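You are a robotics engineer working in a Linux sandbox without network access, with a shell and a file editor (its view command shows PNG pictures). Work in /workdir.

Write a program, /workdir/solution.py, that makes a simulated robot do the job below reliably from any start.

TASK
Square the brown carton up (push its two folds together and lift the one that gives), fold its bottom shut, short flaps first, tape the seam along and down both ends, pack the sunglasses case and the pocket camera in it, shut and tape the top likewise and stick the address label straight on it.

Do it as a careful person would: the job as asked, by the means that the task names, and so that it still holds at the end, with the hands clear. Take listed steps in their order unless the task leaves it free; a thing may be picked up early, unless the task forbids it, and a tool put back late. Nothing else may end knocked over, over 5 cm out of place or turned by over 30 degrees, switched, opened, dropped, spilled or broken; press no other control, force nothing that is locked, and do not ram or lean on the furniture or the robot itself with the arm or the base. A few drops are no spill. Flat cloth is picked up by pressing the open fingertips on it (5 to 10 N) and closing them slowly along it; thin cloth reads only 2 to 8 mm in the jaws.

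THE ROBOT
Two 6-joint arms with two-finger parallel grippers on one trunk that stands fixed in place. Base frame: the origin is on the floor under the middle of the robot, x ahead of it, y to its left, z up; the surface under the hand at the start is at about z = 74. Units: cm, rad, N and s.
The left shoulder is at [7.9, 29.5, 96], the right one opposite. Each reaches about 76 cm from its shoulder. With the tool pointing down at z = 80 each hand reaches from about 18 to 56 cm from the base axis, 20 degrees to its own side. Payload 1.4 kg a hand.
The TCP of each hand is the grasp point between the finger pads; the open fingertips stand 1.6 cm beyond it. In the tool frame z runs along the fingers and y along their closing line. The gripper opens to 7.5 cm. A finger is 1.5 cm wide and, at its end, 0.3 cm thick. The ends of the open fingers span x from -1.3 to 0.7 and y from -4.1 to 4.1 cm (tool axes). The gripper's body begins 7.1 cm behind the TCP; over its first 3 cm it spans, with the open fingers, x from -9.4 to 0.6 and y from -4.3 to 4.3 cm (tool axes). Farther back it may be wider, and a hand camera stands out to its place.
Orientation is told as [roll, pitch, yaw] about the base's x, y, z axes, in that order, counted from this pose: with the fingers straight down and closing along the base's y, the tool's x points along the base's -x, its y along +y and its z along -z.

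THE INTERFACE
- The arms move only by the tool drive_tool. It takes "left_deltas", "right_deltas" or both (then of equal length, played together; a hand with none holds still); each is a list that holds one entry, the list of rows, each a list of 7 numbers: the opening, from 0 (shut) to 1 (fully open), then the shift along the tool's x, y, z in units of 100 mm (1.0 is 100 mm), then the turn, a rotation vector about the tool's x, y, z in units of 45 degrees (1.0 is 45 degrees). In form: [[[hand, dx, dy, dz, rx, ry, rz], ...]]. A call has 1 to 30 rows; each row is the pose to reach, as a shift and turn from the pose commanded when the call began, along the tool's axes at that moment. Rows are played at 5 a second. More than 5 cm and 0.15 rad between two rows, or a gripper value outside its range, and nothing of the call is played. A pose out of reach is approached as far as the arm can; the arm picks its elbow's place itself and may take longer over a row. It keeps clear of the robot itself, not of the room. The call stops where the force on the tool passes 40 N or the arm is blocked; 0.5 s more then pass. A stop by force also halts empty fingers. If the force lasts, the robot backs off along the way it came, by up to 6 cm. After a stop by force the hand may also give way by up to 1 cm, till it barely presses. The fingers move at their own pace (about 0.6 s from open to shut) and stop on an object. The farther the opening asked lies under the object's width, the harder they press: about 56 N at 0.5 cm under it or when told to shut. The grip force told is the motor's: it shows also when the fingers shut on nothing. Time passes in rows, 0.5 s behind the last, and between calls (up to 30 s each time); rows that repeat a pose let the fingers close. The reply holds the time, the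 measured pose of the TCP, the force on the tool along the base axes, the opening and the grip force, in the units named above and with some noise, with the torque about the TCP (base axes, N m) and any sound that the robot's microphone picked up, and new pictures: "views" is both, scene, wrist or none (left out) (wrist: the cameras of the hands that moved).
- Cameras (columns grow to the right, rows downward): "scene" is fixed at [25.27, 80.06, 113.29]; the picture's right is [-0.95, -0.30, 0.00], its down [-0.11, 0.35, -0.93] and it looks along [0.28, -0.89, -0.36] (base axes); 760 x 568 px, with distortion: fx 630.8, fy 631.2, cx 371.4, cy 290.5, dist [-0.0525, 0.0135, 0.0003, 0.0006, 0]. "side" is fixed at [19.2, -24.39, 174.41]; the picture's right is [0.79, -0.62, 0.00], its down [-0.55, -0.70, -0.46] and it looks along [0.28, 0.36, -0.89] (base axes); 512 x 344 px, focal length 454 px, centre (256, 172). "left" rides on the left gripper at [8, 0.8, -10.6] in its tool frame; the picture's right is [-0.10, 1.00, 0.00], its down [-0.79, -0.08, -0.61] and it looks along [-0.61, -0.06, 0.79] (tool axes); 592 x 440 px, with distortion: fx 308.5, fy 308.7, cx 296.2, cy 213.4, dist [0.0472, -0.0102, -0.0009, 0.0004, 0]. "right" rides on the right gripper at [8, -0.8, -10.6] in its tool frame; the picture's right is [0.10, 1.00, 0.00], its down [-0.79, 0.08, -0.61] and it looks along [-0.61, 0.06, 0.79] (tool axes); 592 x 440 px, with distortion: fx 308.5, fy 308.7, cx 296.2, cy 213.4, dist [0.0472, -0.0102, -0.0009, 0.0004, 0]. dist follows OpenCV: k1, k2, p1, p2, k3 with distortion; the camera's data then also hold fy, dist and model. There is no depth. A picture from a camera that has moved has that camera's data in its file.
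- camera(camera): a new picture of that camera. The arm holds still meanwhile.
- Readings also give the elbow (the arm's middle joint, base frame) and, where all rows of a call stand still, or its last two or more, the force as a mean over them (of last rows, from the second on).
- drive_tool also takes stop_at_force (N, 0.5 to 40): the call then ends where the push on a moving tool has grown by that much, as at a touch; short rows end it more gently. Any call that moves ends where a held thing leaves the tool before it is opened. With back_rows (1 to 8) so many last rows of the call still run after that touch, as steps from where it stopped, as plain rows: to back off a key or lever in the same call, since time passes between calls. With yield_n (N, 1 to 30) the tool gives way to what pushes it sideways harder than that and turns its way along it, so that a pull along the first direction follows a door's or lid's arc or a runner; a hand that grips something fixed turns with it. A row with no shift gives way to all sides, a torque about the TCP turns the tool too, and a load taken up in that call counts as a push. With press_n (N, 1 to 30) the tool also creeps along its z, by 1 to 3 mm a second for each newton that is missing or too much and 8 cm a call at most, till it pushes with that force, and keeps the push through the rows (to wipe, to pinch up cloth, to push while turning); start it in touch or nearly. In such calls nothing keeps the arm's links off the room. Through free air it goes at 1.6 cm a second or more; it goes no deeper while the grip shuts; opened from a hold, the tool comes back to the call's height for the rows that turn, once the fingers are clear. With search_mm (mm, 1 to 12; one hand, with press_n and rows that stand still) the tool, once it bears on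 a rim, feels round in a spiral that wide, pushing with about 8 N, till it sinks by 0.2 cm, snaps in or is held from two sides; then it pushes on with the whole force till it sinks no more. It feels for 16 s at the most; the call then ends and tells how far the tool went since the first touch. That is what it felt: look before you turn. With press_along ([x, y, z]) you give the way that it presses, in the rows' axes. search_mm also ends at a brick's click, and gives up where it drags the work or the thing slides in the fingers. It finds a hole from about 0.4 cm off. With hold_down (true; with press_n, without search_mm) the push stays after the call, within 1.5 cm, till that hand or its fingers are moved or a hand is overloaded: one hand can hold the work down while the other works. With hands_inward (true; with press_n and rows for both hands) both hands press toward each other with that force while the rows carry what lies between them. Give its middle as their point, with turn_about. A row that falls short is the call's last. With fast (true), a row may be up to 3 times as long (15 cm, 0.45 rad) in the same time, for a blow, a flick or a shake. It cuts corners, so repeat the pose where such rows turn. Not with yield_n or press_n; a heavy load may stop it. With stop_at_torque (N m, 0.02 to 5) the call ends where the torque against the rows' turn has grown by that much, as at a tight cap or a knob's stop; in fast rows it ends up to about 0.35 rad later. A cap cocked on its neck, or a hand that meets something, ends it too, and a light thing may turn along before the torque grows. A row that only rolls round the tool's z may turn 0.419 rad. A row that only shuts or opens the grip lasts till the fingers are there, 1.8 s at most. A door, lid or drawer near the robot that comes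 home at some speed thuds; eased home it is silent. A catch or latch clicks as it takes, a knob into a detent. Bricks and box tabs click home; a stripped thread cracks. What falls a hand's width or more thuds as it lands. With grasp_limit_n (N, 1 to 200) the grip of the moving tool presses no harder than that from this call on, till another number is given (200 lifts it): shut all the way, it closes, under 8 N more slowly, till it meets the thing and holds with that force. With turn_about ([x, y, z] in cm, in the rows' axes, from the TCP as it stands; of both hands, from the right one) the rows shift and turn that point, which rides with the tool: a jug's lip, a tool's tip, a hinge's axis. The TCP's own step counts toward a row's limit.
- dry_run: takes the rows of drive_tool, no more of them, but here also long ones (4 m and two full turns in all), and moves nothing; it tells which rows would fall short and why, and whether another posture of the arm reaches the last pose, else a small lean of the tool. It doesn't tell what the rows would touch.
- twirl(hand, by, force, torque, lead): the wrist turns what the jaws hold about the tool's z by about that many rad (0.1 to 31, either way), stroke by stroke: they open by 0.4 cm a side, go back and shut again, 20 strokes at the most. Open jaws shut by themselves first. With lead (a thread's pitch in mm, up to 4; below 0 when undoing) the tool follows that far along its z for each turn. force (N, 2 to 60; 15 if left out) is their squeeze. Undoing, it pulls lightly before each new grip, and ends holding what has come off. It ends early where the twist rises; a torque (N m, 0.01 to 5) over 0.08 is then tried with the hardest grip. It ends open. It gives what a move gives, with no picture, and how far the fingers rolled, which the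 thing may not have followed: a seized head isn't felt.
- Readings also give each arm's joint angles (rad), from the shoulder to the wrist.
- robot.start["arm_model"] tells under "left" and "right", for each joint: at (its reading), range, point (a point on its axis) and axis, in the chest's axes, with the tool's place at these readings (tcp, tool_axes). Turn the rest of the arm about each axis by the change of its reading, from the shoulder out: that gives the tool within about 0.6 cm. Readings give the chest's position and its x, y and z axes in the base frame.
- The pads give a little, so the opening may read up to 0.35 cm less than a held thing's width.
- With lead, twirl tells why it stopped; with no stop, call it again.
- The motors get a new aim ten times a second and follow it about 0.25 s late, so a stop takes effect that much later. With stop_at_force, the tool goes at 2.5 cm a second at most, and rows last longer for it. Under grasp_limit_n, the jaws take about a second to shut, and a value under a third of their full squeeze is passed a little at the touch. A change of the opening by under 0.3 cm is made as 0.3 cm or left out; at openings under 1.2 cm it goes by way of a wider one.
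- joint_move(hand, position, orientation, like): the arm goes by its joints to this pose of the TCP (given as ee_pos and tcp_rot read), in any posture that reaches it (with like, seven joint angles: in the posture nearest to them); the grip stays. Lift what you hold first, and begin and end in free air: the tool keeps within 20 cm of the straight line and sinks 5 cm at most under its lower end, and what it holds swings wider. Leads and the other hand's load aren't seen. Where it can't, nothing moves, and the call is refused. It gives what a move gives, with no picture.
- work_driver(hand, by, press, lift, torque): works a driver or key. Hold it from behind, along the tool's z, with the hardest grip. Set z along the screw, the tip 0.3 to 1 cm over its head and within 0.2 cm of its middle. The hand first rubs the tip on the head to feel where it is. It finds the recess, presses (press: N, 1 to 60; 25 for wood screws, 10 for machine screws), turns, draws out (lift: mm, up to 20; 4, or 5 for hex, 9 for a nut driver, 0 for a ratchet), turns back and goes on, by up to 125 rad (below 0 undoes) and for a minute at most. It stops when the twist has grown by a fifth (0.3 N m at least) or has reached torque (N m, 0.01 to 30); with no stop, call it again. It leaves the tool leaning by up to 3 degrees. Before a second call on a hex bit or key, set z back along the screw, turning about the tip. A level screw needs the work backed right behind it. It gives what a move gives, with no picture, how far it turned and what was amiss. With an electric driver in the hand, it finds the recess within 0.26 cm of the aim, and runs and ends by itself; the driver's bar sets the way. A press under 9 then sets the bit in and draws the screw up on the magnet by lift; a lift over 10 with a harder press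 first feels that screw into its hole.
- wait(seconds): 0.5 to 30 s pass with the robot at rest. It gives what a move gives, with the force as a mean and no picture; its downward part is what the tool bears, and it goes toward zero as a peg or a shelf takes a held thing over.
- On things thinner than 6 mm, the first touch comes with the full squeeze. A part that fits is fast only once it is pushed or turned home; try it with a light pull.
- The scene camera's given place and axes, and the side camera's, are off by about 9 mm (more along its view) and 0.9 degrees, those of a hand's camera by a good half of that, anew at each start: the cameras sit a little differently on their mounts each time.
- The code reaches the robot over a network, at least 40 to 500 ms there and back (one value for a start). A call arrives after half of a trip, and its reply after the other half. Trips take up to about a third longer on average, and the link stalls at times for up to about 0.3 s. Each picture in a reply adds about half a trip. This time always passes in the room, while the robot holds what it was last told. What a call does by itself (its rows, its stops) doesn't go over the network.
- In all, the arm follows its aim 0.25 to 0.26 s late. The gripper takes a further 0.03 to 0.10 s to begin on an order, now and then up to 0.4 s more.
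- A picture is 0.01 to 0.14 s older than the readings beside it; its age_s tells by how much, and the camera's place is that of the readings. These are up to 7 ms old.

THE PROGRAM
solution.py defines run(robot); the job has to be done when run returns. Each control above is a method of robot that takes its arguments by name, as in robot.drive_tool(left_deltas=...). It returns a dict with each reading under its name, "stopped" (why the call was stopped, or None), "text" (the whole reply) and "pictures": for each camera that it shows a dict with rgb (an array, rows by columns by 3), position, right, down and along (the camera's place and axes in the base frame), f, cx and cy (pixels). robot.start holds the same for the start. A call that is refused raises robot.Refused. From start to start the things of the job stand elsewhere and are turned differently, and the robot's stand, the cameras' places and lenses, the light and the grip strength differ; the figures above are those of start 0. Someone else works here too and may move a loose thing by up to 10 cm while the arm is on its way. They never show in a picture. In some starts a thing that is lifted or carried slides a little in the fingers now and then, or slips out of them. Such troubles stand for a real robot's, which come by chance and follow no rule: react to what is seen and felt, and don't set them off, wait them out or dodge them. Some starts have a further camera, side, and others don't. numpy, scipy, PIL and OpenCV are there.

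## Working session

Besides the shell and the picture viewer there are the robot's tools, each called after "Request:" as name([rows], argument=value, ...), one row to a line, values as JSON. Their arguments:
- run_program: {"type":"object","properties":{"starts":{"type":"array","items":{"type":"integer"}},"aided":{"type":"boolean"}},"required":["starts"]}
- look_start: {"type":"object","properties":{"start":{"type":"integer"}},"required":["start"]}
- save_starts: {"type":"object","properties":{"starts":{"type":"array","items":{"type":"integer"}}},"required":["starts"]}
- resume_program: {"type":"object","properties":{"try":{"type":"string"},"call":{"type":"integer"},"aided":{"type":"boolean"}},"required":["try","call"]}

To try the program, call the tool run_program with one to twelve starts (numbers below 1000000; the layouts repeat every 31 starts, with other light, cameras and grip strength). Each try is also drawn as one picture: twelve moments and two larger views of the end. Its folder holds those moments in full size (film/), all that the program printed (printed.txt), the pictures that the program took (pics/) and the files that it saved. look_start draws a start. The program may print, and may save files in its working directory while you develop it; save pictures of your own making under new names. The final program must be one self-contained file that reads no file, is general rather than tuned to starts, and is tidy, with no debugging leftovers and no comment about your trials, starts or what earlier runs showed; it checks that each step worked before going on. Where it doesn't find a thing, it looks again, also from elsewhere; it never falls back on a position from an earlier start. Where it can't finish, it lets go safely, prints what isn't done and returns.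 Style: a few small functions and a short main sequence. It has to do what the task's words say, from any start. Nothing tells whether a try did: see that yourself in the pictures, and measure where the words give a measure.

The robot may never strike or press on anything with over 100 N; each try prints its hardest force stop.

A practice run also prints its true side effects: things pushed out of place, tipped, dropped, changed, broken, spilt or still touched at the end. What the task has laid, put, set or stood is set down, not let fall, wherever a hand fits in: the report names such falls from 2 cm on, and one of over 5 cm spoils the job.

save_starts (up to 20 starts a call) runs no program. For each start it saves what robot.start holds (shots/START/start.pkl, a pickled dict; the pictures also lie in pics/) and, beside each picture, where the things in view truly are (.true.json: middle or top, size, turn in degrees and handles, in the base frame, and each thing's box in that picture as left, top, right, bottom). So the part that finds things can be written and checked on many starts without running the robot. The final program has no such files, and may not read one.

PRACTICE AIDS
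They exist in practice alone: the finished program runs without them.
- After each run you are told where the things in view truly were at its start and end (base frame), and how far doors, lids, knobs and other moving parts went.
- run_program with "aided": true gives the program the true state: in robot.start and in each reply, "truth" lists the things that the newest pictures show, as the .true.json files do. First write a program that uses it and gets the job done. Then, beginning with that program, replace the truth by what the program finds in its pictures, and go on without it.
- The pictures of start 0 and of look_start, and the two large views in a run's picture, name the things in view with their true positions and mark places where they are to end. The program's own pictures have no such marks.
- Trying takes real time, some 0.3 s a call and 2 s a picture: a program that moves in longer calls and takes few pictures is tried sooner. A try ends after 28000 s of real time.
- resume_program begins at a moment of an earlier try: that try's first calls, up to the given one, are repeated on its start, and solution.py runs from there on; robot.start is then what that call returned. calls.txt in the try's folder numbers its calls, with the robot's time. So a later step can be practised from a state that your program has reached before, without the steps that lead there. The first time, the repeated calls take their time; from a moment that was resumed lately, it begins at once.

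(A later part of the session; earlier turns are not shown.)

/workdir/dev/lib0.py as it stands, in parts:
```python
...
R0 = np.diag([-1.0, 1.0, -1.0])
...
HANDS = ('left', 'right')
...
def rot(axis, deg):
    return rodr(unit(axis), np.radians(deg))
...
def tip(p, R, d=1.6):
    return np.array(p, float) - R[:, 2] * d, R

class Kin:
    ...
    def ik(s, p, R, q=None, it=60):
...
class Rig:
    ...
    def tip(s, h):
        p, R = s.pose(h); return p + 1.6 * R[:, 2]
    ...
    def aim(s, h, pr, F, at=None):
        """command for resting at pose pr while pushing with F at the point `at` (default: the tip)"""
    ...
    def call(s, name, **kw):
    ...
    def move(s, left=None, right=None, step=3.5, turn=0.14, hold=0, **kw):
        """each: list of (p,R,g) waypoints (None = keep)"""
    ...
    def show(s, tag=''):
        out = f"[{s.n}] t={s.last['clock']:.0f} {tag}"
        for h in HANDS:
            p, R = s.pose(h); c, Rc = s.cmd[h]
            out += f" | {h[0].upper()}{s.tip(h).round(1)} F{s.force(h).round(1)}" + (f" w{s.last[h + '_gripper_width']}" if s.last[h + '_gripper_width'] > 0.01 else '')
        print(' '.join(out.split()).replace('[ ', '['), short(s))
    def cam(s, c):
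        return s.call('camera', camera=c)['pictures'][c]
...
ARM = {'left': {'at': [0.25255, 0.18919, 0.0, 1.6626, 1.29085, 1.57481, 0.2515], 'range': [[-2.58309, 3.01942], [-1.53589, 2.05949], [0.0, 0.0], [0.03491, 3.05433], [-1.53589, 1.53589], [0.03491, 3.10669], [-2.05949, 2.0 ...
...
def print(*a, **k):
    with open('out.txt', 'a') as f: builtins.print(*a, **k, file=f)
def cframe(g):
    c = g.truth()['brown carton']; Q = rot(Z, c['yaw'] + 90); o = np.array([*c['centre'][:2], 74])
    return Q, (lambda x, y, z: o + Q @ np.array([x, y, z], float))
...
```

```bash
cd /workdir; cat dev/e2.py; cat dev/mk dev/o; cat dev/viz.py; cat dev/kin.py; cat dev/mont.py
```

```text
def run(robot):
    g = Rig(robot)
    yl, yr = 10, -24; h = 0.5
    Q, W = cframe(g)
    RL = Q @ rot(X, -20) @ R0; RR = Q @ rot(X, 30) @ R0
    g.move(left=(*tip(W(0, yl + 1.0, 4), RL), 0), right=(*tip(W(0, yr - 1.5, 4), RR), 0), hold=2)
    g.move(left=tip(W(0, yl + 1.0, -0.3), RL), right=tip(W(0, yr - 1.5, -0.3), RR), hold=2, step=1); g.show()
    z0 = g.tip('right')[2]; zc = z0 + h - 74 + 0.2
    for i in range(3):
        g.move(left=tip(W(0, yl + 1.0, 0.0), RL), right=tip(W(0, yr - 0.8, zc), RR), hold=2, step=1)
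        zc += 0.7 * (z0 + h - g.tip('right')[2])
    g.move(left=tip(W(0, yl - 0.6, 0.0), RL), right=tip(W(0, yr + 0.6, zc), RR), hold=2, step=0.3); g.show(f'h{h} z0={z0}')
    pl, pr = g.tip('left'), g.tip('right')
    for F, dz in ((7, 0), (8, 2.5), (12, 2.5), (12, 2.5), (14, 2.5)):
        d = unit(pr + dz * Z - pl)
        g.move(left=g.aim('left', tip(pl, RL), F * d - 2 * Z), right=g.aim('right', tip(pr + dz * Z, RR), -F * d), hold=2, step=0.4); g.show(f'F{F}')
    for a, F in ((18, 12), (26, 9), (35, 7), (50, 5), (70, 3), (90, 3), (100, 2)):
        t = np.radians(a); p = pr + Q @ [0, 14 - 14 * np.cos(t), 14 * np.sin(t) - 0.5]
        d = unit(p - pl)
        g.move(left=g.aim('left', tip(pl, RL), F * d * [1, 1, 0] - 2 * Z), right=g.aim('right', tip(p, RR), -F * d), hold=2, step=0.6, views='scene' if a in (50, 90) else None); g.show(f'a{a}')
    for a, F in ((90, 1), (75, 0), (60, 0), (45, 0), (30, 0), (15, 0)):
        t = np.radians(a); p = pr + Q @ [0, 14 - 14 * np.cos(t), 14 * np.sin(t) - 0.5]
        d = unit(p - pl)
        g.move(left=g.aim('left', tip(pl, RL), F * d * [1, 1, 0] - 2 * Z), right=g.aim('right', tip(p, RR), -F * d), hold=2, step=1); g.show(f'a{a}')
    g.call('wait', seconds=10); g.show()
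#!/usr/bin/env python3
# mk exp.py [run_prefix call]
import sys,glob
s=open('/workdir/dev/lib0.py').read()
if len(sys.argv)>2:
    d=sorted(glob.glob(f'/workdir/runs/{sys.argv[2]}*'))[-1]
    st=[l for l in open(d+'/state.txt') if eval(l)['n']==int(sys.argv[3])][0]
    s=s.replace('RESUME = None','RESUME = '+st.strip())
open('/workdir/solution.py','w').write(s+open('/workdir/dev/'+sys.argv[1]).read())
#!/bin/bash
d=$(ls -d /workdir/runs/* | tail -1); echo $d; cat $d/out.txt
import json,pickle,numpy as np,cv2
from lib0 import *
def loadpic(path):
    c=json.load(open(path.replace('.png','.json'))); c['rgb']=cv2.imread(path)[:,:,::-1].copy(); return c
def proj(c,P):
    P=np.asarray(P,float); d=P-np.array(c['position'])
    z=d@np.array(c['along']); x=d@np.array(c['right'])/z; y=d@np.array(c['down'])/z
    k=c.get('dist',[0]*5); r2=x*x+y*y; f=1+k[0]*r2+k[1]*r2*r2
    xd=x*f+2*k[2]*x*y+k[3]*(r2+2*x*x); yd=y*f+k[2]*(r2+2*y*y)+2*k[3]*x*y
    return np.stack([c['f']*xd+c['cx'],c.get('fy',c['f'])*yd+c['cy']],-1)
def ortho(c,o,u,v,ur,vr,s=30):
    U,V=np.meshgrid(np.arange(ur[0]*s,ur[1]*s)/s,np.arange(vr[0]*s,vr[1]*s)/s)
    px=proj(c,np.array(o)+U[...,None]*np.array(u)+V[...,None]*np.array(v)).astype(np.float32)
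    im=cv2.remap(c['rgb'],px[...,0],px[...,1],cv2.INTER_CUBIC)
    return im
def grid(im,ur,vr,s=30,d=2):
    o=im.copy()
    for a in range(int(np.ceil(ur[0]/d))*d,ur[1],d):
        cv2.line(o,(int((a-ur[0])*s),0),(int((a-ur[0])*s),im.shape[0]),(255,0,0) if a==0 else (0,255,255),1)
    for a in range(int(np.ceil(vr[0]/d))*d,vr[1],d):
        cv2.line(o,(0,int((a-vr[0])*s)),(im.shape[1],int((a-vr[0])*s)),(255,0,0) if a==0 else (0,255,255),1)
    im=cv2.addWeighted(im,0.7,o,0.3,0)
    for a in range(int(np.ceil(ur[0]/d))*d,ur[1],d): cv2.putText(im,str(a),(int((a-ur[0])*s),12),0,0.4,(255,255,0),1)
    for a in range(int(np.ceil(vr[0]/d))*d,vr[1],d): cv2.putText(im,str(a),(0,int((a-vr[0])*s)),0,0.4,(255,255,0),1)
    return im
def gam(im,g=0.6): return (255*(im/255.)**g).astype(np.uint8)
def save(name,im): cv2.imwrite(name,im[:,:,::-1])
import pickle, numpy as np
from scipy.spatial.transform import Rotation as Rot
from scipy.optimize import least_squares
M = pickle.load(open('/workdir/shots/0/start.pkl','rb'))['arm_model']
IDX=[0,1,3,4,5,6]
def rodr(a,t):
    K=np.array([[0,-a[2],a[1]],[a[2],0,-a[0]],[-a[1],a[0],0]]); return np.eye(3)+np.sin(t)*K+(1-np.cos(t))*K@K
def fk(h,q,full=False):
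    m=M[h]; R=np.eye(3); t=np.zeros(3); pts=[];ax=[]
    for j,i in enumerate(IDX):
        a=np.array(m['axis'][i]);a/=np.linalg.norm(a); p=np.array(m['point'][i])+[0,0,96]
        pts.append(R@p+t); ax.append(R@a)
        Q=rodr(a,q[j]-m['at'][i]); t=R@(p-Q@p)+t; R=R@Q
    P=R@(np.array(m['tcp'])+[0,0,96])+t; RR=R@np.array(m['tool_axes']).T
    return (P,RR,np.array(pts),np.array(ax)) if full else (P,RR)
def rng(h): return np.array([M[h]['range'][i] for i in IDX])
def ik(h,p,R,q0=None,it=60):
    lo,hi=rng(h).T
    q=np.array([M[h]['at'][i] for i in IDX]) if q0 is None else np.array(q0,float)
    for k in range(it):
        P,RR,pts,ax=fk(h,q,True)
        e=np.r_[p-P,20*Rot.from_matrix(R@RR.T).as_rotvec()]
        if np.linalg.norm(e)<0.01: break
        J=np.vstack([np.cross(ax,P-pts).T,20*ax.T])
        dq=np.linalg.solve(J.T@J+1.0*np.eye(6),J.T@e)
        dq*=min(1,0.3/np.abs(dq).max())
        q=np.clip(q+dq,lo,hi)
    return q,np.linalg.norm(e),np.minimum(q-lo,hi-q).min()
import sys,glob
from PIL import Image,ImageDraw
# usage: mont.py out cols width files...
out,cols,w=sys.argv[1],int(sys.argv[2]),int(sys.argv[3]); fs=sys.argv[4:]
h=int(w*0.747); rows=(len(fs)+cols-1)//cols
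W=Image.new('RGB',(cols*w,rows*h))
for i,f in enumerate(fs):
    im=Image.open(f).convert('RGB'); s=min(w/im.width,h/im.height); im=im.resize((int(im.width*s),int(im.height*s)),Image.LANCZOS)
    ImageDraw.Draw(im).text((4,4),f.split('/')[-1],fill=(255,255,0))
    W.paste(im,((i%cols)*w,(i//cols)*h))
W.save(out,quality=90)
```

View /workdir/start0/pics/000_scene.png

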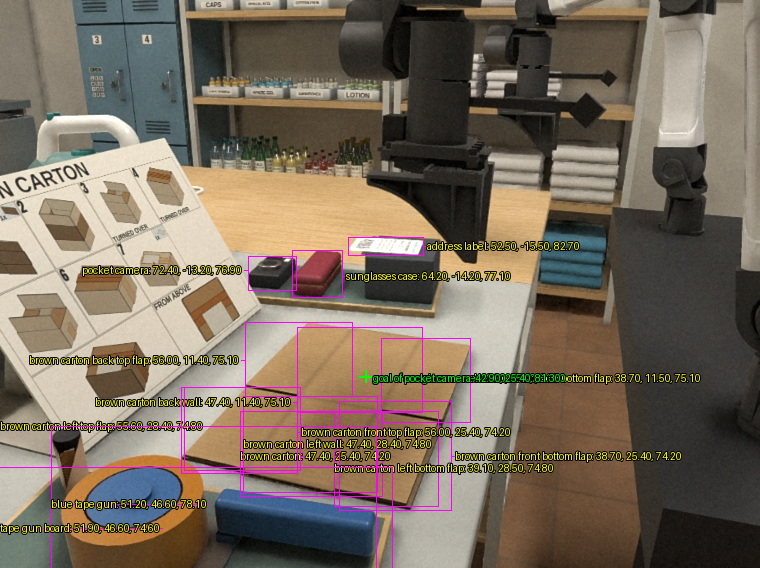

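```bash
cd /workdir; cat dev/e3.py; cat runs/014_start15/out.txt; ls runs/014_start15 runs/014_start15/pics; cat shots/15/pics/000_side.true.json | python3 -c "
import json,sys
d=json.load(sys.stdin)
for t in (d if isinstance(d,list) else d.get('things',d)): print(t)
"
```

```text
def run(robot):
    g = Rig(robot)
    p = np.array([42, 25, 90.])
    g.move(left=(p, R0, 0), hold=3, views='scene'); g.show()
    g.move(left=(p, rot(Z, 90) @ R0, 0), hold=3, views='scene'); g.show()
    g.move(left=(p, rot(Z, 90) @ R0, 1), hold=4, views='scene'); g.show()
    g.move(left=(p, rot(Z, -90) @ R0, 1), hold=4, views='scene'); g.show()
    g.save()
[2] t=6 | L[43.6 20.9 74. ] F[-0.2 0. 0.7] | R[41.7 -15.6 73.9] F[0.1 -0.2 0.8] C[42.8, 9.9, 74.2] yaw-93.0 tilt0 lw=2
[6] t=13 h0.5 z0=73.85993613141524 | L[43.5 19.8 74. ] F[0.2 1.9 2. ] | R[41.3 -13.9 74.5] F[-0.1 -1.3 -0. ] C[42.8, 9.9, 74.2] yaw-93.0 tilt0 lw=2
[7] t=15 F7 | L[43.5 19.7 74. ] F[0.5 6.7 1. ] | R[41.4 -13.6 74.6] F[-0.4 -6. -0.4] C[42.8, 9.9, 74.2] yaw-93.0 tilt0 lw=2
[8] t=18 F8 | L[43.5 19.6 74.1] F[-0.1 6.5 -0.3] | R[41.5 -13.6 76.7] F[-0.2 -6.6 -0.8] C[42.8, 9.9, 74.8] yaw-93.0 tilt3 lw=2
[9] t=20 F12 | L[43.5 19.4 74.1] F[2.5 11.5 0.5] | R[41.5 -13.4 76.9] F[0.1 -10.4 0.5] C[42.8, 9.9, 74.9] yaw-93.0 tilt4 lw=2
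[10] t=21 F12 | L[43.5 19.5 74.1] F[1.7 11.5 0.3] | R[41.5 -13.4 76.9] F[-0.5 -10.4 0.3] C[42.8, 9.9, 74.9] yaw-93.0 tilt4 lw=2
[11] t=23 F14 | L[43.4 19.4 74.1] F[1.2 13.1 0.5] | R[41.5 -13.3 77. ] F[-1.4 -11.3 -0.2] C[42.8, 9.9, 74.7] yaw-93.0 tilt3 lw=5
[12] t=25 a18 | L[43.5 19.5 74.1] F[-0.9 10.5 1.1] | R[41.4 -13.1 77.8] F[-0.6 -11. -0.3] C[42.8, 9.9, 74.2] yaw-93.0 tilt0 lw=14
[13] t=27 a26 | L[43.4 19.6 74.1] F[-0.4 7.2 1.3] | R[41.3 -12.9 79.5] F[-0.8 -9.8 -0.2] C[42.8, 9.9, 74.7] yaw-93.0 tilt3 lw=14
[14] t=28 a35 | L[43.5 19.6 74. ] F[-1.2 6.1 1.5] | R[41.3 -12.6 81.1] F[-0.8 -9.7 0.5] C[42.7, 9.9, 75.2] yaw-93.0 tilt6 lw=14
[15] t=31 a50 | L[43.5 19.8 74. ] F[1.7 4.7 1.4] | R[41.1 -9.8 83.7] F[-0. -6.1 1.3] C[42.7, 9.9, 74.2] yaw-94.0 tilt0 lw=43
[16] t=33 a70 | L[43.5 19.9 74. ] F[1. 3. 1.9] | R[41.8 -5.1 87.1] F[-1.2 -3.4 1.9] C[42.8, 9.8, 74.2] yaw-93.0 tilt0 lw=68
[17] t=36 a90 | L[43.5 19.9 74. ] F[0.1 3.4 0.6] | R[42.2 -0.9 88.3] F[-3.2 -6.3 2.9] C[42.9, 9.7, 74.3] yaw-92.0 tilt1 ltf=2 lw=86
[18] t=38 a100 | L[43.6 20.3 74. ] F[-0.4 3.6 1.6] | R[41.9 1.3 88.2] F[-2.7 -5.6 3.2] C[42.7, 8.0, 74.4] yaw-93.0 tilt1 ltf=2 lw=103
[19] t=40 a90 | L[43.6 20.3 74. ] F[0.1 2.2 3.7] | R[42. 0.5 88.3] F[2.5 0.7 2. ] C[42.7, 8.0, 74.2] yaw-93.0 tilt0 ltf=1 lw=99
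[20] t=42 a75 | L[43.6 20.4 74. ] F[1.5 1.9 4. ] | R[41.8 -3.2 88.2] F[1.6 0.1 2.8] C[42.7, 8.0, 74.2] yaw-93.0 tilt0 ltf=1 lw=84
[21] t=44 a60 | L[43.6 20.4 74. ] F[1.3 1.7 4.6] | R[41.5 -6.8 86.8] F[1. 0.2 1.2] C[42.9, 9.4, 74.2] yaw-94.0 tilt0 ltf=1 lw=62
[22] t=46 a45 | L[43.6 20.4 74. ] F[1. 1.4 4. ] | R[41.6 -9.7 84.2] F[0.1 0.4 1. ] C[43.0, 9.8, 74.2] yaw-94.0 tilt0 ltf=1 lw=48
[23] t=48 a30 | L[43.6 20.4 74. ] F[1.3 1.4 4. ] | R[41.5 -11.9 81.4] F[-0.3 -0. 0.8] C[42.9, 9.9, 74.2] yaw-94.0 tilt0 ltf=1 lw=35
[24] t=50 a15 | L[43.6 20.4 74. ] F[1.5 1.6 3.9] | R[41.5 -13.3 77.9] F[0.4 0.5 0.4] C[42.9, 9.9, 74.2] yaw-94.0 tilt0 ltf=1 lw=35
[25] t=61 | L[43.6 20.4 74. ] F[1.3 1.4 3.5] | R[41.5 -13.3 77.9] F[0.1 0.2 0.5] C[42.9, 9.9, 74.2] yaw-94.0 tilt0 ltf=1 lw=35
runs/014_start15:
calls.txt
film
film.png
out.txt
pics
printed.txt
solution.py
state.txt

runs/014_start15/pics:
000_left.json
000_left.png
000_right.json
000_right.png
000_scene.json
000_scene.png
000_side.json
000_side.png
020_scene.json
020_scene.png
022_scene.json
022_scene.png
{'name': 'brown carton', 'centre': [42.8, 9.9, 74.2], 'size': [20.0, 10.1, 0.4], 'yaw': -93.0, 'tilt': 0, 'foot_top_z': [74.0, 74.3]}
{'name': 'sunglasses case', 'centre': [49.8, -32.9, 77.1], 'size': [14.0, 5.2, 3.8], 'yaw': -105.0, 'tilt': 0, 'foot_top_z': [75.2, 79.0], 'box': [260, 222, 288, 274]}
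{'name': 'brown carton inside', 'top': [38.3, 10.2, 81.3], 'size': [18.8, 12.8], 'yaw': -93.0}
{'name': 'pocket camera', 'centre': [41.8, -30.8, 76.9], 'size': [9.6, 5.6, 3.4], 'yaw': -105.0, 'tilt': 0, 'foot_top_z': [75.2, 78.6], 'box': [233, 222, 259, 259]}
{'name': 'address label', 'centre': [61.2, -35.8, 82.7], 'size': [7.6, 11.4, 0.0], 'yaw': -105.0, 'tilt': 0, 'foot_top_z': [82.6, 82.8], 'box': [294, 239, 342, 278]}
{'name': 'brown carton left bottom flap', 'centre': [34.7, 13.3, 74.8], 'handles': [[31.9, 11.3, 74.9]], 'moves': 'turns', 'axis': [-0.05, -1.0, 0.03], 'pivot': [38.2, 13.2, 74.8], 'now': 0.0, 'shut_open': [90.0, 0.0], 'box': [208, 78, 232, 118]}
{'name': 'brown carton front bottom flap', 'centre': [34.1, 10.4, 74.2], 'handles': [[31.6, 13.7, 74.2]], 'moves': 'turns', 'axis': [0.05, 1.0, 0.0], 'pivot': [37.7, 10.2, 74.2], 'now': 0.0, 'shut_open': [90.0, 0.0], 'box': [207, 78, 230, 120]}
{'name': 'brown carton left wall', 'centre': [42.9, 12.9, 74.8], 'moves': 'turns', 'axis': [-1.0, 0.05, 0.0], 'pivot': [42.6, 6.0, 74.9], 'now': 2.0, 'shut_open': [90.0, 0.0], 'box': [231, 77, 263, 120]}
{'name': 'brown carton back bottom flap', 'centre': [33.5, -3.6, 75.1], 'handles': [[30.6, -6.7, 75.1]], 'moves': 'turns', 'axis': [-0.05, -1.0, 0.0], 'pivot': [37.0, -3.8, 75.1], 'now': 0.0, 'shut_open': [90.0, 0.0], 'box': [204, 119, 230, 182]}
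{'name': 'brown carton back wall', 'centre': [42.1, -4.0, 75.1], 'moves': 'turns', 'axis': [-1.0, 0.05, 0.0], 'pivot': [41.6, -14.0, 74.9], 'now': 178.0, 'shut_open': [90.0, 0.0], 'box': [227, 119, 263, 184]}
{'name': 'brown carton right bottom flap', 'centre': [33.7, -6.6, 74.4], 'handles': [[31.1, -4.3, 74.3]], 'moves': 'turns', 'axis': [0.05, 1.0, -0.03], 'pivot': [37.3, -6.8, 74.4], 'now': -0.0, 'shut_open': [90.0, 0.0]}
{'name': 'brown carton left top flap', 'centre': [51.2, 12.5, 74.8], 'handles': [[53.9, 12.4, 74.8]], 'moves': 'turns', 'axis': [0.05, 1.0, -0.03], 'pivot': [47.6, 12.7, 74.8], 'now': 0.0, 'shut_open': [90.0, 0.0], 'box': [262, 79, 285, 120]}
{'name': 'brown carton right wall', 'centre': [41.9, -7.1, 74.4], 'moves': 'turns', 'axis': [-1.0, 0.05, 0.0], 'pivot': [42.3, 0.0, 74.3], 'now': 2.0, 'shut_open': [90.0, 0.0]}
{'name': 'brown carton front top flap', 'centre': [51.4, 9.5, 74.2], 'handles': [[54.1, 9.4, 74.2]], 'moves': 'turns', 'axis': [-0.05, -1.0, 0.0], 'pivot': [47.8, 9.7, 74.2], 'now': 0.0, 'shut_open': [90.0, 0.0], 'box': [263, 80, 286, 121]}
{'name': 'brown carton back top flap', 'centre': [50.7, -4.5, 75.1], 'handles': [[53.4, -4.6, 75.1]], 'moves': 'turns', 'axis': [0.05, 1.0, 0.0], 'pivot': [47.1, -4.3, 75.1], 'now': 0.0, 'shut_open': [90.0, 0.0], 'box': [261, 121, 286, 184]}
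{'name': 'blue tape gun', 'centre': [45.5, 31.2, 78.1], 'size': [30.7, 12.5, 5.8], 'yaw': 4.0, 'tilt': 0, 'foot_top_z': [75.2, 81.0], 'handles': [[36.3, 28.9, 78.1]], 'box': [241, 15, 306, 58]}
```

```bash
cd /workdir; cat runs/014_start15/calls.txt | head -30; cat > dev/e4.py <<'EOF'
def run(robot):
    g = Rig(robot)
    Q = rot(Z, -3)
    RL = Q @ rot(X, -20) @ R0; RR = Q @ rot(X, 30) @ R0
    g.show()
    pl, pr = g.tip('left'), g.tip('right')
    # slide right
    d = Q @ [0, -10, 0]
    g.move(left=tip(pl + d + Q @ [0, -1, 0], RL), right=tip(pr + d + Q @ [0, 1, 0], RR), step=1.5, hold=2); g.show('slid')
    RL = Q @ rot(X, -40) @ R0
    pl = g.tip('left'); pl[2] = 74
    g.move(left=tip(pl + Q @ [0, -0.5, 0], RL), hold=2); g.show('lean')
    Q, W = cframe(g)
    for a in (100, 112, 125):
        t = np.radians(a); p = W(0, -10 - 13 * np.cos(t) - 0.3 * np.sin(t), 0.35 + 13 * np.sin(t) - 0.3 * np.cos(t))
        n = Q @ [0, np.sin(t), np.cos(t)]
        g.move(left=g.aim('left', tip(pl, RL), -3 * Y - 2 * Z), right=g.aim('right', tip(p, RR), 3 * n), hold=2, step=1, views='scene' if a == 125 else None); g.show(f'a{a}')
EOF
dev/mk e4.py 014 17
```

```text
1 3.7 s drive_tool
2 5.9 s drive_tool
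3 7.4 s drive_tool
4 8.8 s drive_tool
5 10.2 s drive_tool
6 12.7 s drive_tool
7 15.3 s drive_tool
8 17.9 s drive_tool
9 20.0 s drive_tool
10 21.4 s drive_tool
11 23.2 s drive_tool
12 25.0 s drive_tool
13 26.8 s drive_tool
14 28.5 s drive_tool
15 30.7 s drive_tool
16 33.4 s drive_tool
17 36.2 s drive_tool
18 38.3 s drive_tool
19 40.0 s drive_tool
20 42.0 s drive_tool
21 44.0 s drive_tool
22 46.0 s drive_tool
23 47.9 s drive_tool
24 49.9 s drive_tool
25 60.7 s wait
```

Request:
resume_program(try="014_start15", call=17, aided=true)

```text
start 15: the program ran to its end; ended at 47 s after 5 calls; force stops 0; side effects: parcel right is still touched; parcel back is still touched; parcel left is still touched; parcel left top is still touched; picture: runs/015_start15/film.png
truly, at the start (base frame, cm): brown carton middle [42.8, 9.9, 74.2], turned -93.0 degrees; sunglasses case middle [49.8, -32.9, 77.1], turned -105.0 degrees; brown carton inside top [38.3, 10.2, 81.3], turned -93.0 degrees; pocket camera middle [41.8, -30.8, 76.9], turned -105.0 degrees; address label middle [61.2, -35.8, 82.7], turned -105.0 degrees; brown carton left bottom flap middle [34.7, 13.3, 74.8], turned to 0.0 degrees (shut 90.0, open 0.0); brown carton front bottom flap middle [34.1, 10.4, 74.2], turned to 0.0 degrees (shut 90.0, open 0.0); brown carton left wall middle [42.9, 12.9, 74.8], turned to 2.0 degrees (shut 90.0, open 0.0); brown carton back bottom flap middle [33.5, -3.6, 75.1], turned to 0.0 degrees (shut 90.0, open 0.0); brown carton back wall middle [42.1, -4.0, 75.1], turned to 178.0 degrees (shut 90.0, open 0.0); brown carton right bottom flap middle [33.7, -6.6, 74.4], turned to -0.0 degrees (shut 90.0, open 0.0); brown carton left top flap middle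 [51.2, 12.5, 74.8], turned to 0.0 degrees (shut 90.0, open 0.0); brown carton right wall middle [41.9, -7.1, 74.4], turned to 2.0 degrees (shut 90.0, open 0.0); brown carton front top flap middle [51.4, 9.5, 74.2], turned to 0.0 degrees (shut 90.0, open 0.0); brown carton back top flap middle [50.7, -4.5, 75.1], turned to 0.0 degrees (shut 90.0, open 0.0); blue tape gun middle [45.5, 31.2, 78.1], turned 4.0 degrees
truly, at the end (base frame, cm): brown carton middle [42.3, -1.0, 75.2], turned -96.0 degrees; sunglasses case middle [49.8, -32.9, 77.1], turned -105.0 degrees; brown carton inside top [37.8, -1.3, 82.3], turned -96.0 degrees; pocket camera middle [41.8, -30.8, 76.9], turned -105.0 degrees; address label middle [61.2, -35.8, 82.7], turned -105.0 degrees; brown carton left wall middle [43.7, 13.4, 81.7], turned to 135.0 degrees (shut 90.0, open 0.0); brown carton right wall middle [41.7, -6.7, 79.9], turned to 135.0 degrees (shut 90.0, open 0.0); brown carton left top flap middle [51.9, 12.4, 81.8], turned to 2.7 degrees (shut 90.0, open 0.0); brown carton left bottom flap middle [35.5, 14.2, 81.7], turned to 0.0 degrees (shut 90.0, open 0.0); brown carton back wall middle [43.2, 7.7, 86.4], turned to 45.0 degrees (shut 90.0, open 0.0); brown carton right top flap middle [49.9, -7.5, 79.9], turned to -0.0 degrees (shut 90.0, open 0.0); brown carton right bottom flap middle [33.5, -5.9, 79.9], turned to -0.0 degrees (shut 90.0, open 0.0); brown carton back top flap middle [51.7, 6.9, 86.4], turned to -0.2 degrees (shut 90.0, open 0.0); brown carton back bottom flap middle [34.6, 8.6, 86.4], turned to 0.0 degrees (shut 90.0, open 0.0); brown carton front top flap middle [50.9, -1.9, 75.2], turned to 0.2 degrees (shut 90.0, open 0.0); brown carton front bottom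 flap middle [33.7, -0.2, 75.2], turned to 0.0 degrees (shut 90.0, open 0.0)
truly, parts that move: brown carton left bottom flap turns from 90 (shut) to 0 (open) degrees: 0 at the start, 0 to 0 on the way, 0 at the end; brown carton front bottom flap turns from 90 (shut) to 0 (open) degrees: 0 at the start, 0 to 0 on the way, 0 at the end; brown carton left wall turns from 90 (shut) to 0 (open) degrees: 2 at the start, 2 to 135 on the way, 135 at the end; brown carton back bottom flap turns from 90 (shut) to 0 (open) degrees: 0 at the start, 0 to 0 on the way, 0 at the end; brown carton back wall turns from 90 (shut) to 0 (open) degrees: 178 at the start, 45 to 178 on the way, 45 at the end; brown carton right bottom flap turns from 90 (shut) to 0 (open) degrees: -0 at the start, -0 to -0 on the way, -0 at the end; brown carton left top flap turns from 90 (shut) to 0 (open) degrees: 0 at the start, 0 to 2.7 on the way, 2.7 at the end; brown carton right wall turns from 90 (shut) to 0 (open) degrees: 2 at the start, 2 to 135 on the way, 135 at the end
```

```bash
cd /workdir; dev/o
```

```text
/workdir/runs/015_start15
[17] t=36 | L[43.5 19.9 74. ] F[0.8 3.4 0.7] | R[42.1 -0.9 88.3] F[-3.2 -6.2 3.1] C[42.9, 9.7, 74.3] yaw-92.0 tilt1 ltf=2 lw=86
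[18] t=39 slid | L[43.7 11.8 74.1] F[-0.6 6. 2.8] | R[41.8 -10.4 88. ] F[1.3 -1.3 1. ] C[42.9, 1.7, 74.2] yaw-94.0 tilt0 ltf=1 lw=80
[19] t=41 lean | L[43.8 11.8 74.1] F[-1. 1.1 0.8] | R[41.8 -10.3 88. ] F[0.8 -0.8 0.6] C[42.9, 1.8, 74.2] yaw-94.0 tilt0 ltf=1 lw=80
[20] t=43 a100 | L[43.8 11.7 74. ] F[-1. 1.8 1.1] | R[42.3 -5.4 88.2] F[-0.9 -1.4 1.3] C[43.0, 1.7, 74.3] yaw-93.0 tilt0 ltf=1 lw=100
[21] t=45 a112 | L[43.8 11.7 74. ] F[-0.5 3.6 0.4] | R[42.8 -3.5 87.5] F[-1.5 -3.9 2.9] C[42.9, 0.9, 74.4] yaw-94.0 tilt1 ltf=1 lw=113
[22] t=47 a125 | L[43.9 11.9 74.1] F[-0.3 2.5 0.1] | R[42.5 -1.6 85.4] F[-2.5 -4.3 1.4] C[42.3, -1.0, 75.2] yaw-96.0 tilt6 ltf=3 lw=135
```

```bash
cd /workdir; ls runs/015_start15/pics runs/015_start15/film; f=$(ls runs/015_start15/pics/*scene.png | tail -1); python3 - <<EOF
import cv2,numpy as np
im=cv2.imread("$f"); cv2.imwrite('tmp/a.png',(255*(im/255.)**0.7).astype('uint8'))
EOF
```

```text
runs/015_start15/film:
00_0s.png
01_6s.png
02_13s.png
03_13s.png
04_18s.png
05_23s.png
06_29s.png
07_36s.png
08_43s.png
09_43s.png
10_47s.png
11_47s.png

runs/015_start15/pics:
023_scene.json
023_scene.png
029_scene.json
029_scene.png
```

View /workdir/tmp/a.png

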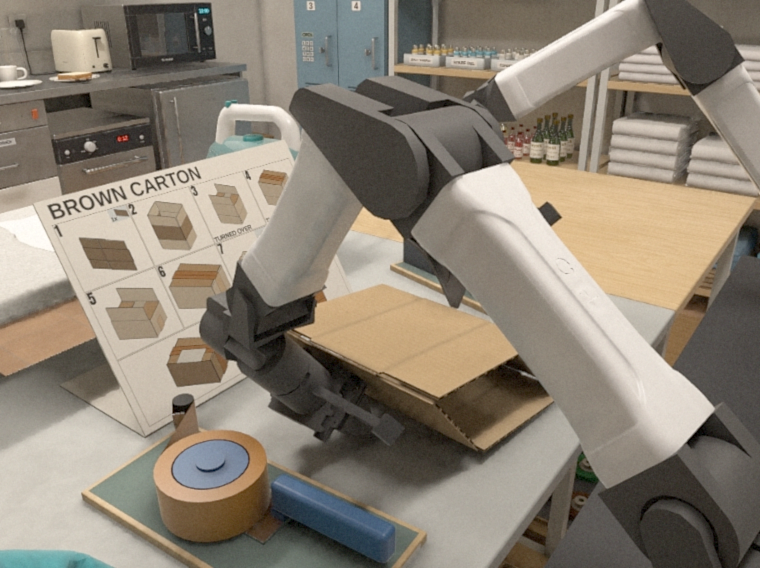

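```bash
cd /workdir; cat > dev/e4.py <<'EOF'
def run(robot):
    g = Rig(robot)
    Q = rot(Z, -3)
    RL = Q @ rot(X, -40) @ R0; RR = Q @ rot(X, 30) @ R0
    pl, pr = g.tip('left'), g.tip('right')
    g.move(right=g.aim('right', tip(pr + [0, 1, -1], RR), [0, 1, -4]), hold=1, step=1); g.show()
    g.move(left=[tip(pl + [0, 7, 7], RL), tip(pl + [0, 12, 22], R0)], hold=2, step=1.5); g.show('left away')
    for a in (145, 155, 165, 172):
        Q, W = cframe(g)
        t = np.radians(a); p = W(0, -10 - 13 * np.cos(t) - 0.3 * np.sin(t), 0.35 + 13 * np.sin(t) - 0.3 * np.cos(t))
        g.move(right=g.aim('right', tip(p, RR), -3 * Z), hold=2, step=1); g.show(f'a{a}')
    for a in (165, 155, 145, 135, 125, 115, 105, 95, 85, 70):
        Q, W = cframe(g)
        t = np.radians(a); p = W(0, -10 - 13 * np.cos(t) - 0.5 * np.sin(t), 0.35 + 13 * np.sin(t) - 0.5 * np.cos(t))
        g.move(right=tip(p, RR), hold=2, step=1); g.show(f'a{a}')
    g.call('wait', seconds=20); g.show()
EOF
dev/mk e4.py 015 22; cat runs/015_start15/calls.txt | tail -7
```

```text
16 33.4 s drive_tool
17 36.2 s drive_tool
18 39.1 s drive_tool
19 40.9 s drive_tool
20 43.1 s drive_tool
21 44.8 s drive_tool
22 46.6 s drive_tool
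```

Request:
resume_program(try="015_start15", call=22, aided=true)

```text
start 15: the program ran to its end; ended at 98 s after 17 calls; force stops 0; side effects: none; picture: runs/016_start15/film.png
truly, at the start (base frame, cm): brown carton middle [42.8, 9.9, 74.2], turned -93.0 degrees; sunglasses case middle [49.8, -32.9, 77.1], turned -105.0 degrees; brown carton inside top [38.3, 10.2, 81.3], turned -93.0 degrees; pocket camera middle [41.8, -30.8, 76.9], turned -105.0 degrees; address label middle [61.2, -35.8, 82.7], turned -105.0 degrees; brown carton left bottom flap middle [34.7, 13.3, 74.8], turned to 0.0 degrees (shut 90.0, open 0.0); brown carton front bottom flap middle [34.1, 10.4, 74.2], turned to 0.0 degrees (shut 90.0, open 0.0); brown carton left wall middle [42.9, 12.9, 74.8], turned to 2.0 degrees (shut 90.0, open 0.0); brown carton back bottom flap middle [33.5, -3.6, 75.1], turned to 0.0 degrees (shut 90.0, open 0.0); brown carton back wall middle [42.1, -4.0, 75.1], turned to 178.0 degrees (shut 90.0, open 0.0); brown carton right bottom flap middle [33.7, -6.6, 74.4], turned to -0.0 degrees (shut 90.0, open 0.0); brown carton left top flap middle [51.2, 12.5, 74.8], turned to 0.0 degrees (shut 90.0, open 0.0); brown carton right wall middle [41.9, -7.1, 74.4], turned to 2.0 degrees (shut 90.0, open 0.0); brown carton front top flap middle [51.4, 9.5, 74.2], turned to 0.0 degrees (shut 90.0, open 0.0); brown carton back top flap middle [50.7, -4.5, 75.1], turned to 0.0 degrees (shut 90.0, open 0.0); blue tape gun middle [45.5, 31.2, 78.1], turned 4.0 degrees
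truly, at the end (base frame, cm): brown carton middle [46.8, 15.0, 74.2], turned -91.0 degrees; sunglasses case middle [49.8, -32.9, 77.1], turned -105.0 degrees; brown carton inside top [42.3, 15.1, 81.3], turned -91.0 degrees; pocket camera middle [41.8, -30.8, 76.9], turned -105.0 degrees; address label middle [61.2, -35.8, 82.7], turned -105.0 degrees; brown carton right wall middle [46.6, 5.1, 81.4], turned to 92.2 degrees (shut 90.0, open 0.0); brown carton right bottom flap middle [38.3, 5.2, 81.4], turned to -0.0 degrees (shut 90.0, open 0.0); brown carton right top flap middle [54.8, 4.9, 81.4], turned to -0.0 degrees (shut 90.0, open 0.0); brown carton back wall middle [46.8, 15.6, 88.5], turned to 87.8 degrees (shut 90.0, open 0.0); brown carton back bottom flap middle [38.1, 15.7, 88.6], turned to -1.1 degrees (shut 90.0, open 0.0); brown carton left wall middle [47.0, 25.5, 81.4], turned to 92.2 degrees (shut 90.0, open 0.0); brown carton back top flap middle [55.4, 15.4, 88.5], turned to -0.2 degrees (shut 90.0, open 0.0); brown carton left bottom flap middle [38.7, 25.5, 81.4], turned to 1.4 degrees (shut 90.0, open 0.0); brown carton left top flap middle [55.2, 25.2, 81.4], turned to 1.0 degrees (shut 90.0, open 0.0); brown carton front bottom flap middle [38.1, 15.2, 74.2], turned to 0.0 degrees (shut 90.0, open 0.0); brown carton front top flap middle [55.4, 14.8, 74.2], turned to 0.1 degrees (shut 90.0, open 0.0)
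truly, parts that move: brown carton left bottom flap turns from 90 (shut) to 0 (open) degrees: 0 at the start, -0.1 to 3.2 on the way, 1.4 at the end; brown carton front bottom flap turns from 90 (shut) to 0 (open) degrees: 0 at the start, 0 to 0 on the way, 0 at the end; brown carton left wall turns from 90 (shut) to 0 (open) degrees: 2 at the start, 2 to 135 on the way, 92.2 at the end; brown carton back bottom flap turns from 90 (shut) to 0 (open) degrees: 0 at the start, -1.1 to 0 on the way, -1.1 at the end; brown carton back wall turns from 90 (shut) to 0 (open) degrees: 178 at the start, 45 to 178 on the way, 87.8 at the end; brown carton right bottom flap turns from 90 (shut) to 0 (open) degrees: -0 at the start, -0 to -0 on the way, -0 at the end; brown carton left top flap turns from 90 (shut) to 0 (open) degrees: 0 at the start, 0 to 2.8 on the way, 1 at the end; brown carton right wall turns from 90 (shut) to 0 (open) degrees: 2 at the start, 2 to 135 on the way, 92.2 at the end
```

```bash
cd /workdir; dev/o
```

```text
/workdir/runs/016_start15
[23] t=48 | L[43.9 11.9 74. ] F[0.6 3.4 -1.4] | R[42.5 -1.6 85.3] F[0. -5.5 9.2] C[42.3, -1.0, 75.2] yaw-96.0 tilt6 ltf=3 lw=135
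[24] t=53 left away | L[43.9 23.9 96.1] F[-3.3 0.7 -0.9] | R[42.7 -0.7 84.8] F[-0.1 -0.3 2.2] C[42.4, -0.3, 74.2] yaw-95.0 tilt0 ltf=1 lw=132
[25] t=55 a145 | L[43.9 23.9 96.1] F[-1.1 0.6 -0.8] | R[42.8 -0. 83.5] F[-0.7 -1.9 6.3] C[42.6, 0.5, 74.2] yaw-94.0 tilt0 ltf=1 lw=135
[26] t=57 a155 | L[43.9 23.9 96.1] F[-1.2 0.2 -0.8] | R[43.5 2.6 83.4] F[-1. -4.2 12.1] C[43.3, 3.0, 74.2] yaw-94.0 tilt0 ltf=1 lw=135
[27] t=59 a165 | L[43.9 23.9 96.1] F[-1.5 0.4 -0.7] | R[44.7 6.8 83.4] F[-2.4 -4.2 14.8] C[44.6, 7.1, 74.2] yaw-93.0 tilt0 ltf=1 lw=135
[28] t=61 a172 | L[43.9 23.9 96.1] F[-1.5 0.1 -0.3] | R[46.3 11.5 83.4] F[-3. -7.1 16.8] C[46.3, 11.8, 74.2] yaw-92.0 tilt0 lbf=3 ltf=1 lw=135
STOPPED None ['right hand out of reach, approached as far as the arm can: row 7 (row 7: the arm is stretched; short by 0.6 cm and 0.0 rad)']
[29] t=63 a165 | L[43.9 23.9 96.1] F[-1.6 0.8 -0.3] | R[47.3 14.7 83.7] F[-2.5 -4. 9.5] C[47.1, 14.9, 74.2] yaw-91.0 tilt0 bbf=-1 lbf=3 ltf=1 lw=135
STOPPED None ['right hand out of reach, approached as far as the arm can: row 1 (row 1: the arm is stretched; short by 0.7 cm and 0.017 rad)']
[30] t=64 a155 | L[43.9 23.9 96.1] F[-2.1 0.6 -0.6] | R[47.3 14.7 83.7] F[1.2 -2.8 10.7] C[47.1, 14.9, 74.2] yaw-90.0 tilt0 bbf=-1 lbf=3 ltf=1 lw=135
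STOPPED None ['right hand out of reach, approached as far as the arm can: row 1 (row 1: the arm is stretched; short by 0.7 cm and 0.052 rad)']
[31] t=65 a145 | L[43.9 23.9 96.1] F[-1.3 0.2 -0.2] | R[47.3 14.8 83.7] F[-0.3 -3.3 10.4] C[47.1, 14.9, 74.2] yaw-90.0 tilt0 bbf=-1 lbf=3 ltf=1 lw=135
STOPPED None ['right hand out of reach, approached as far as the arm can: row 1 (row 1: the arm is stretched; short by 0.8 cm and 0.105 rad)']
[32] t=66 a135 | L[43.9 23.9 96.1] F[-1.6 1. -0.1] | R[47.3 14.8 83.7] F[-0.2 -3.5 10.5] C[47.1, 14.9, 74.2] yaw-90.0 tilt0 bbf=-1 lbf=3 ltf=1 lw=135
STOPPED None ["right hand out of reach, approached as far as the arm can: row 2 (row 2: the arm can't take that pose from this posture; short by 0.7 cm and 0.035 rad)"]
[33] t=68 a125 | L[43.9 23.9 96.1] F[-1.9 0.5 -0.2] | R[47.3 14.5 83.5] F[0.8 -1.9 9.2] C[47.1, 14.9, 74.2] yaw-90.0 tilt0 bbf=-1 lbf=3 ltf=1 lw=135
[34] t=70 a115 | L[43.9 23.9 96.1] F[-0.4 0.4 -0.1] | R[45.4 8.8 81.4] F[2.2 1.3 -0.4] C[46.8, 14.8, 74.2] yaw-91.0 tilt0 bbf=-1 lbf=1 ltf=1 lw=120
[35] t=72 a105 | L[43.9 23.9 96.1] F[-0.7 0.2 -0.2] | R[45. 6.6 82.2] F[3.3 2.3 0. ] C[46.8, 15.0, 74.2] yaw-91.0 tilt0 bbf=-1 lbf=1 ltf=1 lw=101
[36] t=74 a95 | L[43.9 23.9 96.1] F[-0.8 0.3 -0.4] | R[45.1 4.6 82.7] F[2.9 2.2 0.3] C[46.8, 15.0, 74.2] yaw-91.0 tilt0 bbf=-1 lbf=1 ltf=1 lw=92
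[37] t=75 a85 | L[43.9 23.9 96.1] F[-0.2 0. -0.6] | R[45.1 2.4 82.9] F[2.2 1.5 -0.3] C[46.8, 15.0, 74.2] yaw-91.0 tilt0 bbf=-1 lbf=1 ltf=1 lw=92
[38] t=77 a70 | L[43.9 23.9 96.1] F[-0.5 0.5 -0.1] | R[44.9 -1. 82.6] F[3.2 1.2 -0.4] C[46.8, 15.0, 74.2] yaw-91.0 tilt0 bbf=-1 lbf=1 ltf=1 lw=92
[39] t=98 | L[43.9 23.9 96.1] F[-0.6 0.2 -0.2] | R[44.9 -1. 82.6] F[1.4 0.8 -0. ] C[46.8, 15.0, 74.2] yaw-91.0 tilt0 bbf=-1 lbf=1 ltf=1 lw=92
```

```bash
cd /workdir
cat > dev/t3.py <<'EOF'
import sys; sys.path.insert(0,'/workdir/dev')
from lib0 import *
import builtins
K={h:Kin(ARM[h],np.array([0,0,96.])) for h in HANDS}
for z in (78,81,84,88,92,96,100,104):
  row=[]
  for x in (25,30,35,40,45,50,55,60):
    ok=[]
    for lean in range(-60,121,5):
        R=rot(Y,-lean)@R0
        q,e,m=K['left'].ik(*tip([x,22,z],R),it=100)
        if e<0.05: ok.append(lean)
    row.append(f"{min(ok):4d}..{max(ok):3d}" if ok else '   -    ')
  builtins.print(z,' '.join(row))
EOF
python3 dev/t3.py
```

```text
78  -55.. 40  -45.. 45  -35.. 60  -25.. 65  -15.. 70   -5.. 75    5.. 80   15.. 85
81  -55.. 45  -40.. 50  -35.. 60  -25.. 70  -15.. 70   -5.. 75    5.. 80   15.. 85
84  -50.. 50  -40.. 55  -30.. 65  -20.. 75  -10.. 75   -5.. 80    5.. 85   20.. 85
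88  -40.. 65  -30.. 65  -25.. 70  -15.. 80  -10.. 80    0.. 85   10.. 85   20.. 90
92  -30.. 75  -25.. 70  -15.. 75  -10.. 85    0.. 85    5.. 90   15.. 90   25.. 95
96  -15.. 85  -15.. 80  -10.. 80   -5.. 90    5.. 90   10.. 95   20.. 95   30..100
100   -5.. 90    0.. 85    0.. 90    5..100   10..100   15..100   25..100   35..105
104   10.. 90   10.. 95   10..100   15..105   15..105   20..105   30..105   40..110
```

```bash
cd /workdir; cat > dev/e4.py <<'EOF'
def run(robot):
    g = Rig(robot)
    Q, W = cframe(g)
    RR = Q @ rot(Z, 20) @ rot(Y, -20) @ rot(X, 20) @ R0
    p = W(2, -4, 14.6)
    g.move(right=[tip(W(0, -17, 19), RR), tip(p + 3 * Z, RR)], hold=1); g.show()
    g.move(right=g.aim('right', tip(p, RR), -6 * Z), hold=2, step=1); g.show()
    def P(a, off=0.35):
        t = np.radians(a)
        return W(-5.05 - 5.5 * np.cos(t) - off * np.sin(t), 3, 14.5 - 5.5 * np.sin(t) + off * np.cos(t))
    def RL(a): return Q @ rot(Y, -np.clip(a - 10, 0, 60)) @ R0 @ rot(Z, 90)
    g.move(left=[tip(P(0, 4), RL(0))], hold=1)
    cur = 0
    for top, back in ((45, 0), (90, 0), (135, 30)):
        for a in range(cur, top + 1, 15):
            g.move(left=tip(P(a), RL(a)), hold=2, step=1); 
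            if a % 45 == 0: g.show(f'a{a}')
        g.move(left=g.aim('left', tip(P(top), RL(top)), [1, 0, 0]), hold=3, step=1); g.show(f'top')
        g.move(left=[tip(P(a, 1), RL(a)) for a in range(top, back - 1, -15)], hold=2, step=1); g.show('back')
    g.call('wait', seconds=10); g.show()
    g.cam('scene')
EOF
dev/mk e4.py 016 39
```

```text
(no output)
```

Request:
resume_program(try="016_start15", call=39, aided=true)

```text
start 15: the program ran to its end; ended at 165 s after 32 calls; force stops 0; side effects: parcel right is still touched; picture: runs/017_start15/film.png
truly, at the start (base frame, cm): brown carton middle [42.8, 9.9, 74.2], turned -93.0 degrees; sunglasses case middle [49.8, -32.9, 77.1], turned -105.0 degrees; brown carton inside top [38.3, 10.2, 81.3], turned -93.0 degrees; pocket camera middle [41.8, -30.8, 76.9], turned -105.0 degrees; address label middle [61.2, -35.8, 82.7], turned -105.0 degrees; brown carton left bottom flap middle [34.7, 13.3, 74.8], turned to 0.0 degrees (shut 90.0, open 0.0); brown carton front bottom flap middle [34.1, 10.4, 74.2], turned to 0.0 degrees (shut 90.0, open 0.0); brown carton left wall middle [42.9, 12.9, 74.8], turned to 2.0 degrees (shut 90.0, open 0.0); brown carton back bottom flap middle [33.5, -3.6, 75.1], turned to 0.0 degrees (shut 90.0, open 0.0); brown carton back wall middle [42.1, -4.0, 75.1], turned to 178.0 degrees (shut 90.0, open 0.0); brown carton right bottom flap middle [33.7, -6.6, 74.4], turned to -0.0 degrees (shut 90.0, open 0.0); brown carton left top flap middle [51.2, 12.5, 74.8], turned to 0.0 degrees (shut 90.0, open 0.0); brown carton right wall middle [41.9, -7.1, 74.4], turned to 2.0 degrees (shut 90.0, open 0.0); brown carton front top flap middle [51.4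, 9.5, 74.2], turned to 0.0 degrees (shut 90.0, open 0.0); brown carton back top flap middle [50.7, -4.5, 75.1], turned to 0.0 degrees (shut 90.0, open 0.0); blue tape gun middle [45.5, 31.2, 78.1], turned 4.0 degrees
truly, at the end (base frame, cm): brown carton middle [51.8, 16.2, 74.5], turned -89.0 degrees; sunglasses case middle [49.8, -32.9, 77.1], turned -105.0 degrees; brown carton inside top [47.7, 16.2, 81.9], turned -89.0 degrees; pocket camera middle [41.8, -30.8, 76.9], turned -105.0 degrees; address label middle [61.2, -35.8, 82.7], turned -105.0 degrees; brown carton right bottom flap middle [44.1, 7.4, 82.0], turned to -0.0 degrees (shut 90.0, open 0.0); brown carton right wall middle [52.3, 7.6, 81.6], turned to 102.5 degrees (shut 90.0, open 0.0); brown carton back bottom flap middle [43.8, 19.1, 89.1], turned to -1.2 degrees (shut 90.0, open 0.0); brown carton back wall middle [52.5, 19.3, 88.5], turned to 77.5 degrees (shut 90.0, open 0.0); brown carton left bottom flap middle [43.7, 27.7, 81.9], turned to 1.4 degrees (shut 90.0, open 0.0); brown carton right top flap middle [60.6, 7.8, 81.2], turned to -0.0 degrees (shut 90.0, open 0.0); brown carton front bottom flap middle [43.2, 16.1, 75.0], turned to 1.3 degrees (shut 90.0, open 0.0); brown carton back top flap middle [61.1, 19.5, 88.1], turned to -0.2 degrees (shut 90.0, open 0.0); brown carton front top flap middle [60.4, 16.4, 74.2], turned to 2.1 degrees (shut 90.0, open 0.0); brown carton left wall middle [51.9, 28.0, 81.5], turned to 102.5 degrees (shut 90.0, open 0.0); tape gun board middle [46.5, 34.1, 74.6], turned -86.0 degrees
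truly, parts that move: brown carton left bottom flap turns from 90 (shut) to 0 (open) degrees: 0 at the start, -2.1 to 3.2 on the way, 1.4 at the end; brown carton front bottom flap turns from 90 (shut) to 0 (open) degrees: 0 at the start, 0 to 3.5 on the way, 1.3 at the end; brown carton left wall turns from 90 (shut) to 0 (open) degrees: 2 at the start, 2 to 135 on the way, 102.5 at the end; brown carton back bottom flap turns from 90 (shut) to 0 (open) degrees: 0 at the start, -1.2 to 11.8 on the way, -1.2 at the end; brown carton back wall turns from 90 (shut) to 0 (open) degrees: 178 at the start, 45 to 178 on the way, 77.5 at the end; brown carton right bottom flap turns from 90 (shut) to 0 (open) degrees: -0 at the start, -0 to -0 on the way, -0 at the end; brown carton left top flap turns from 90 (shut) to 0 (open) degrees: 0 at the start, 0 to 2.8 on the way, 1 at the end; brown carton right wall turns from 90 (shut) to 0 (open) degrees: 2 at the start, 2 to 135 on the way, 102.5 at the end
```

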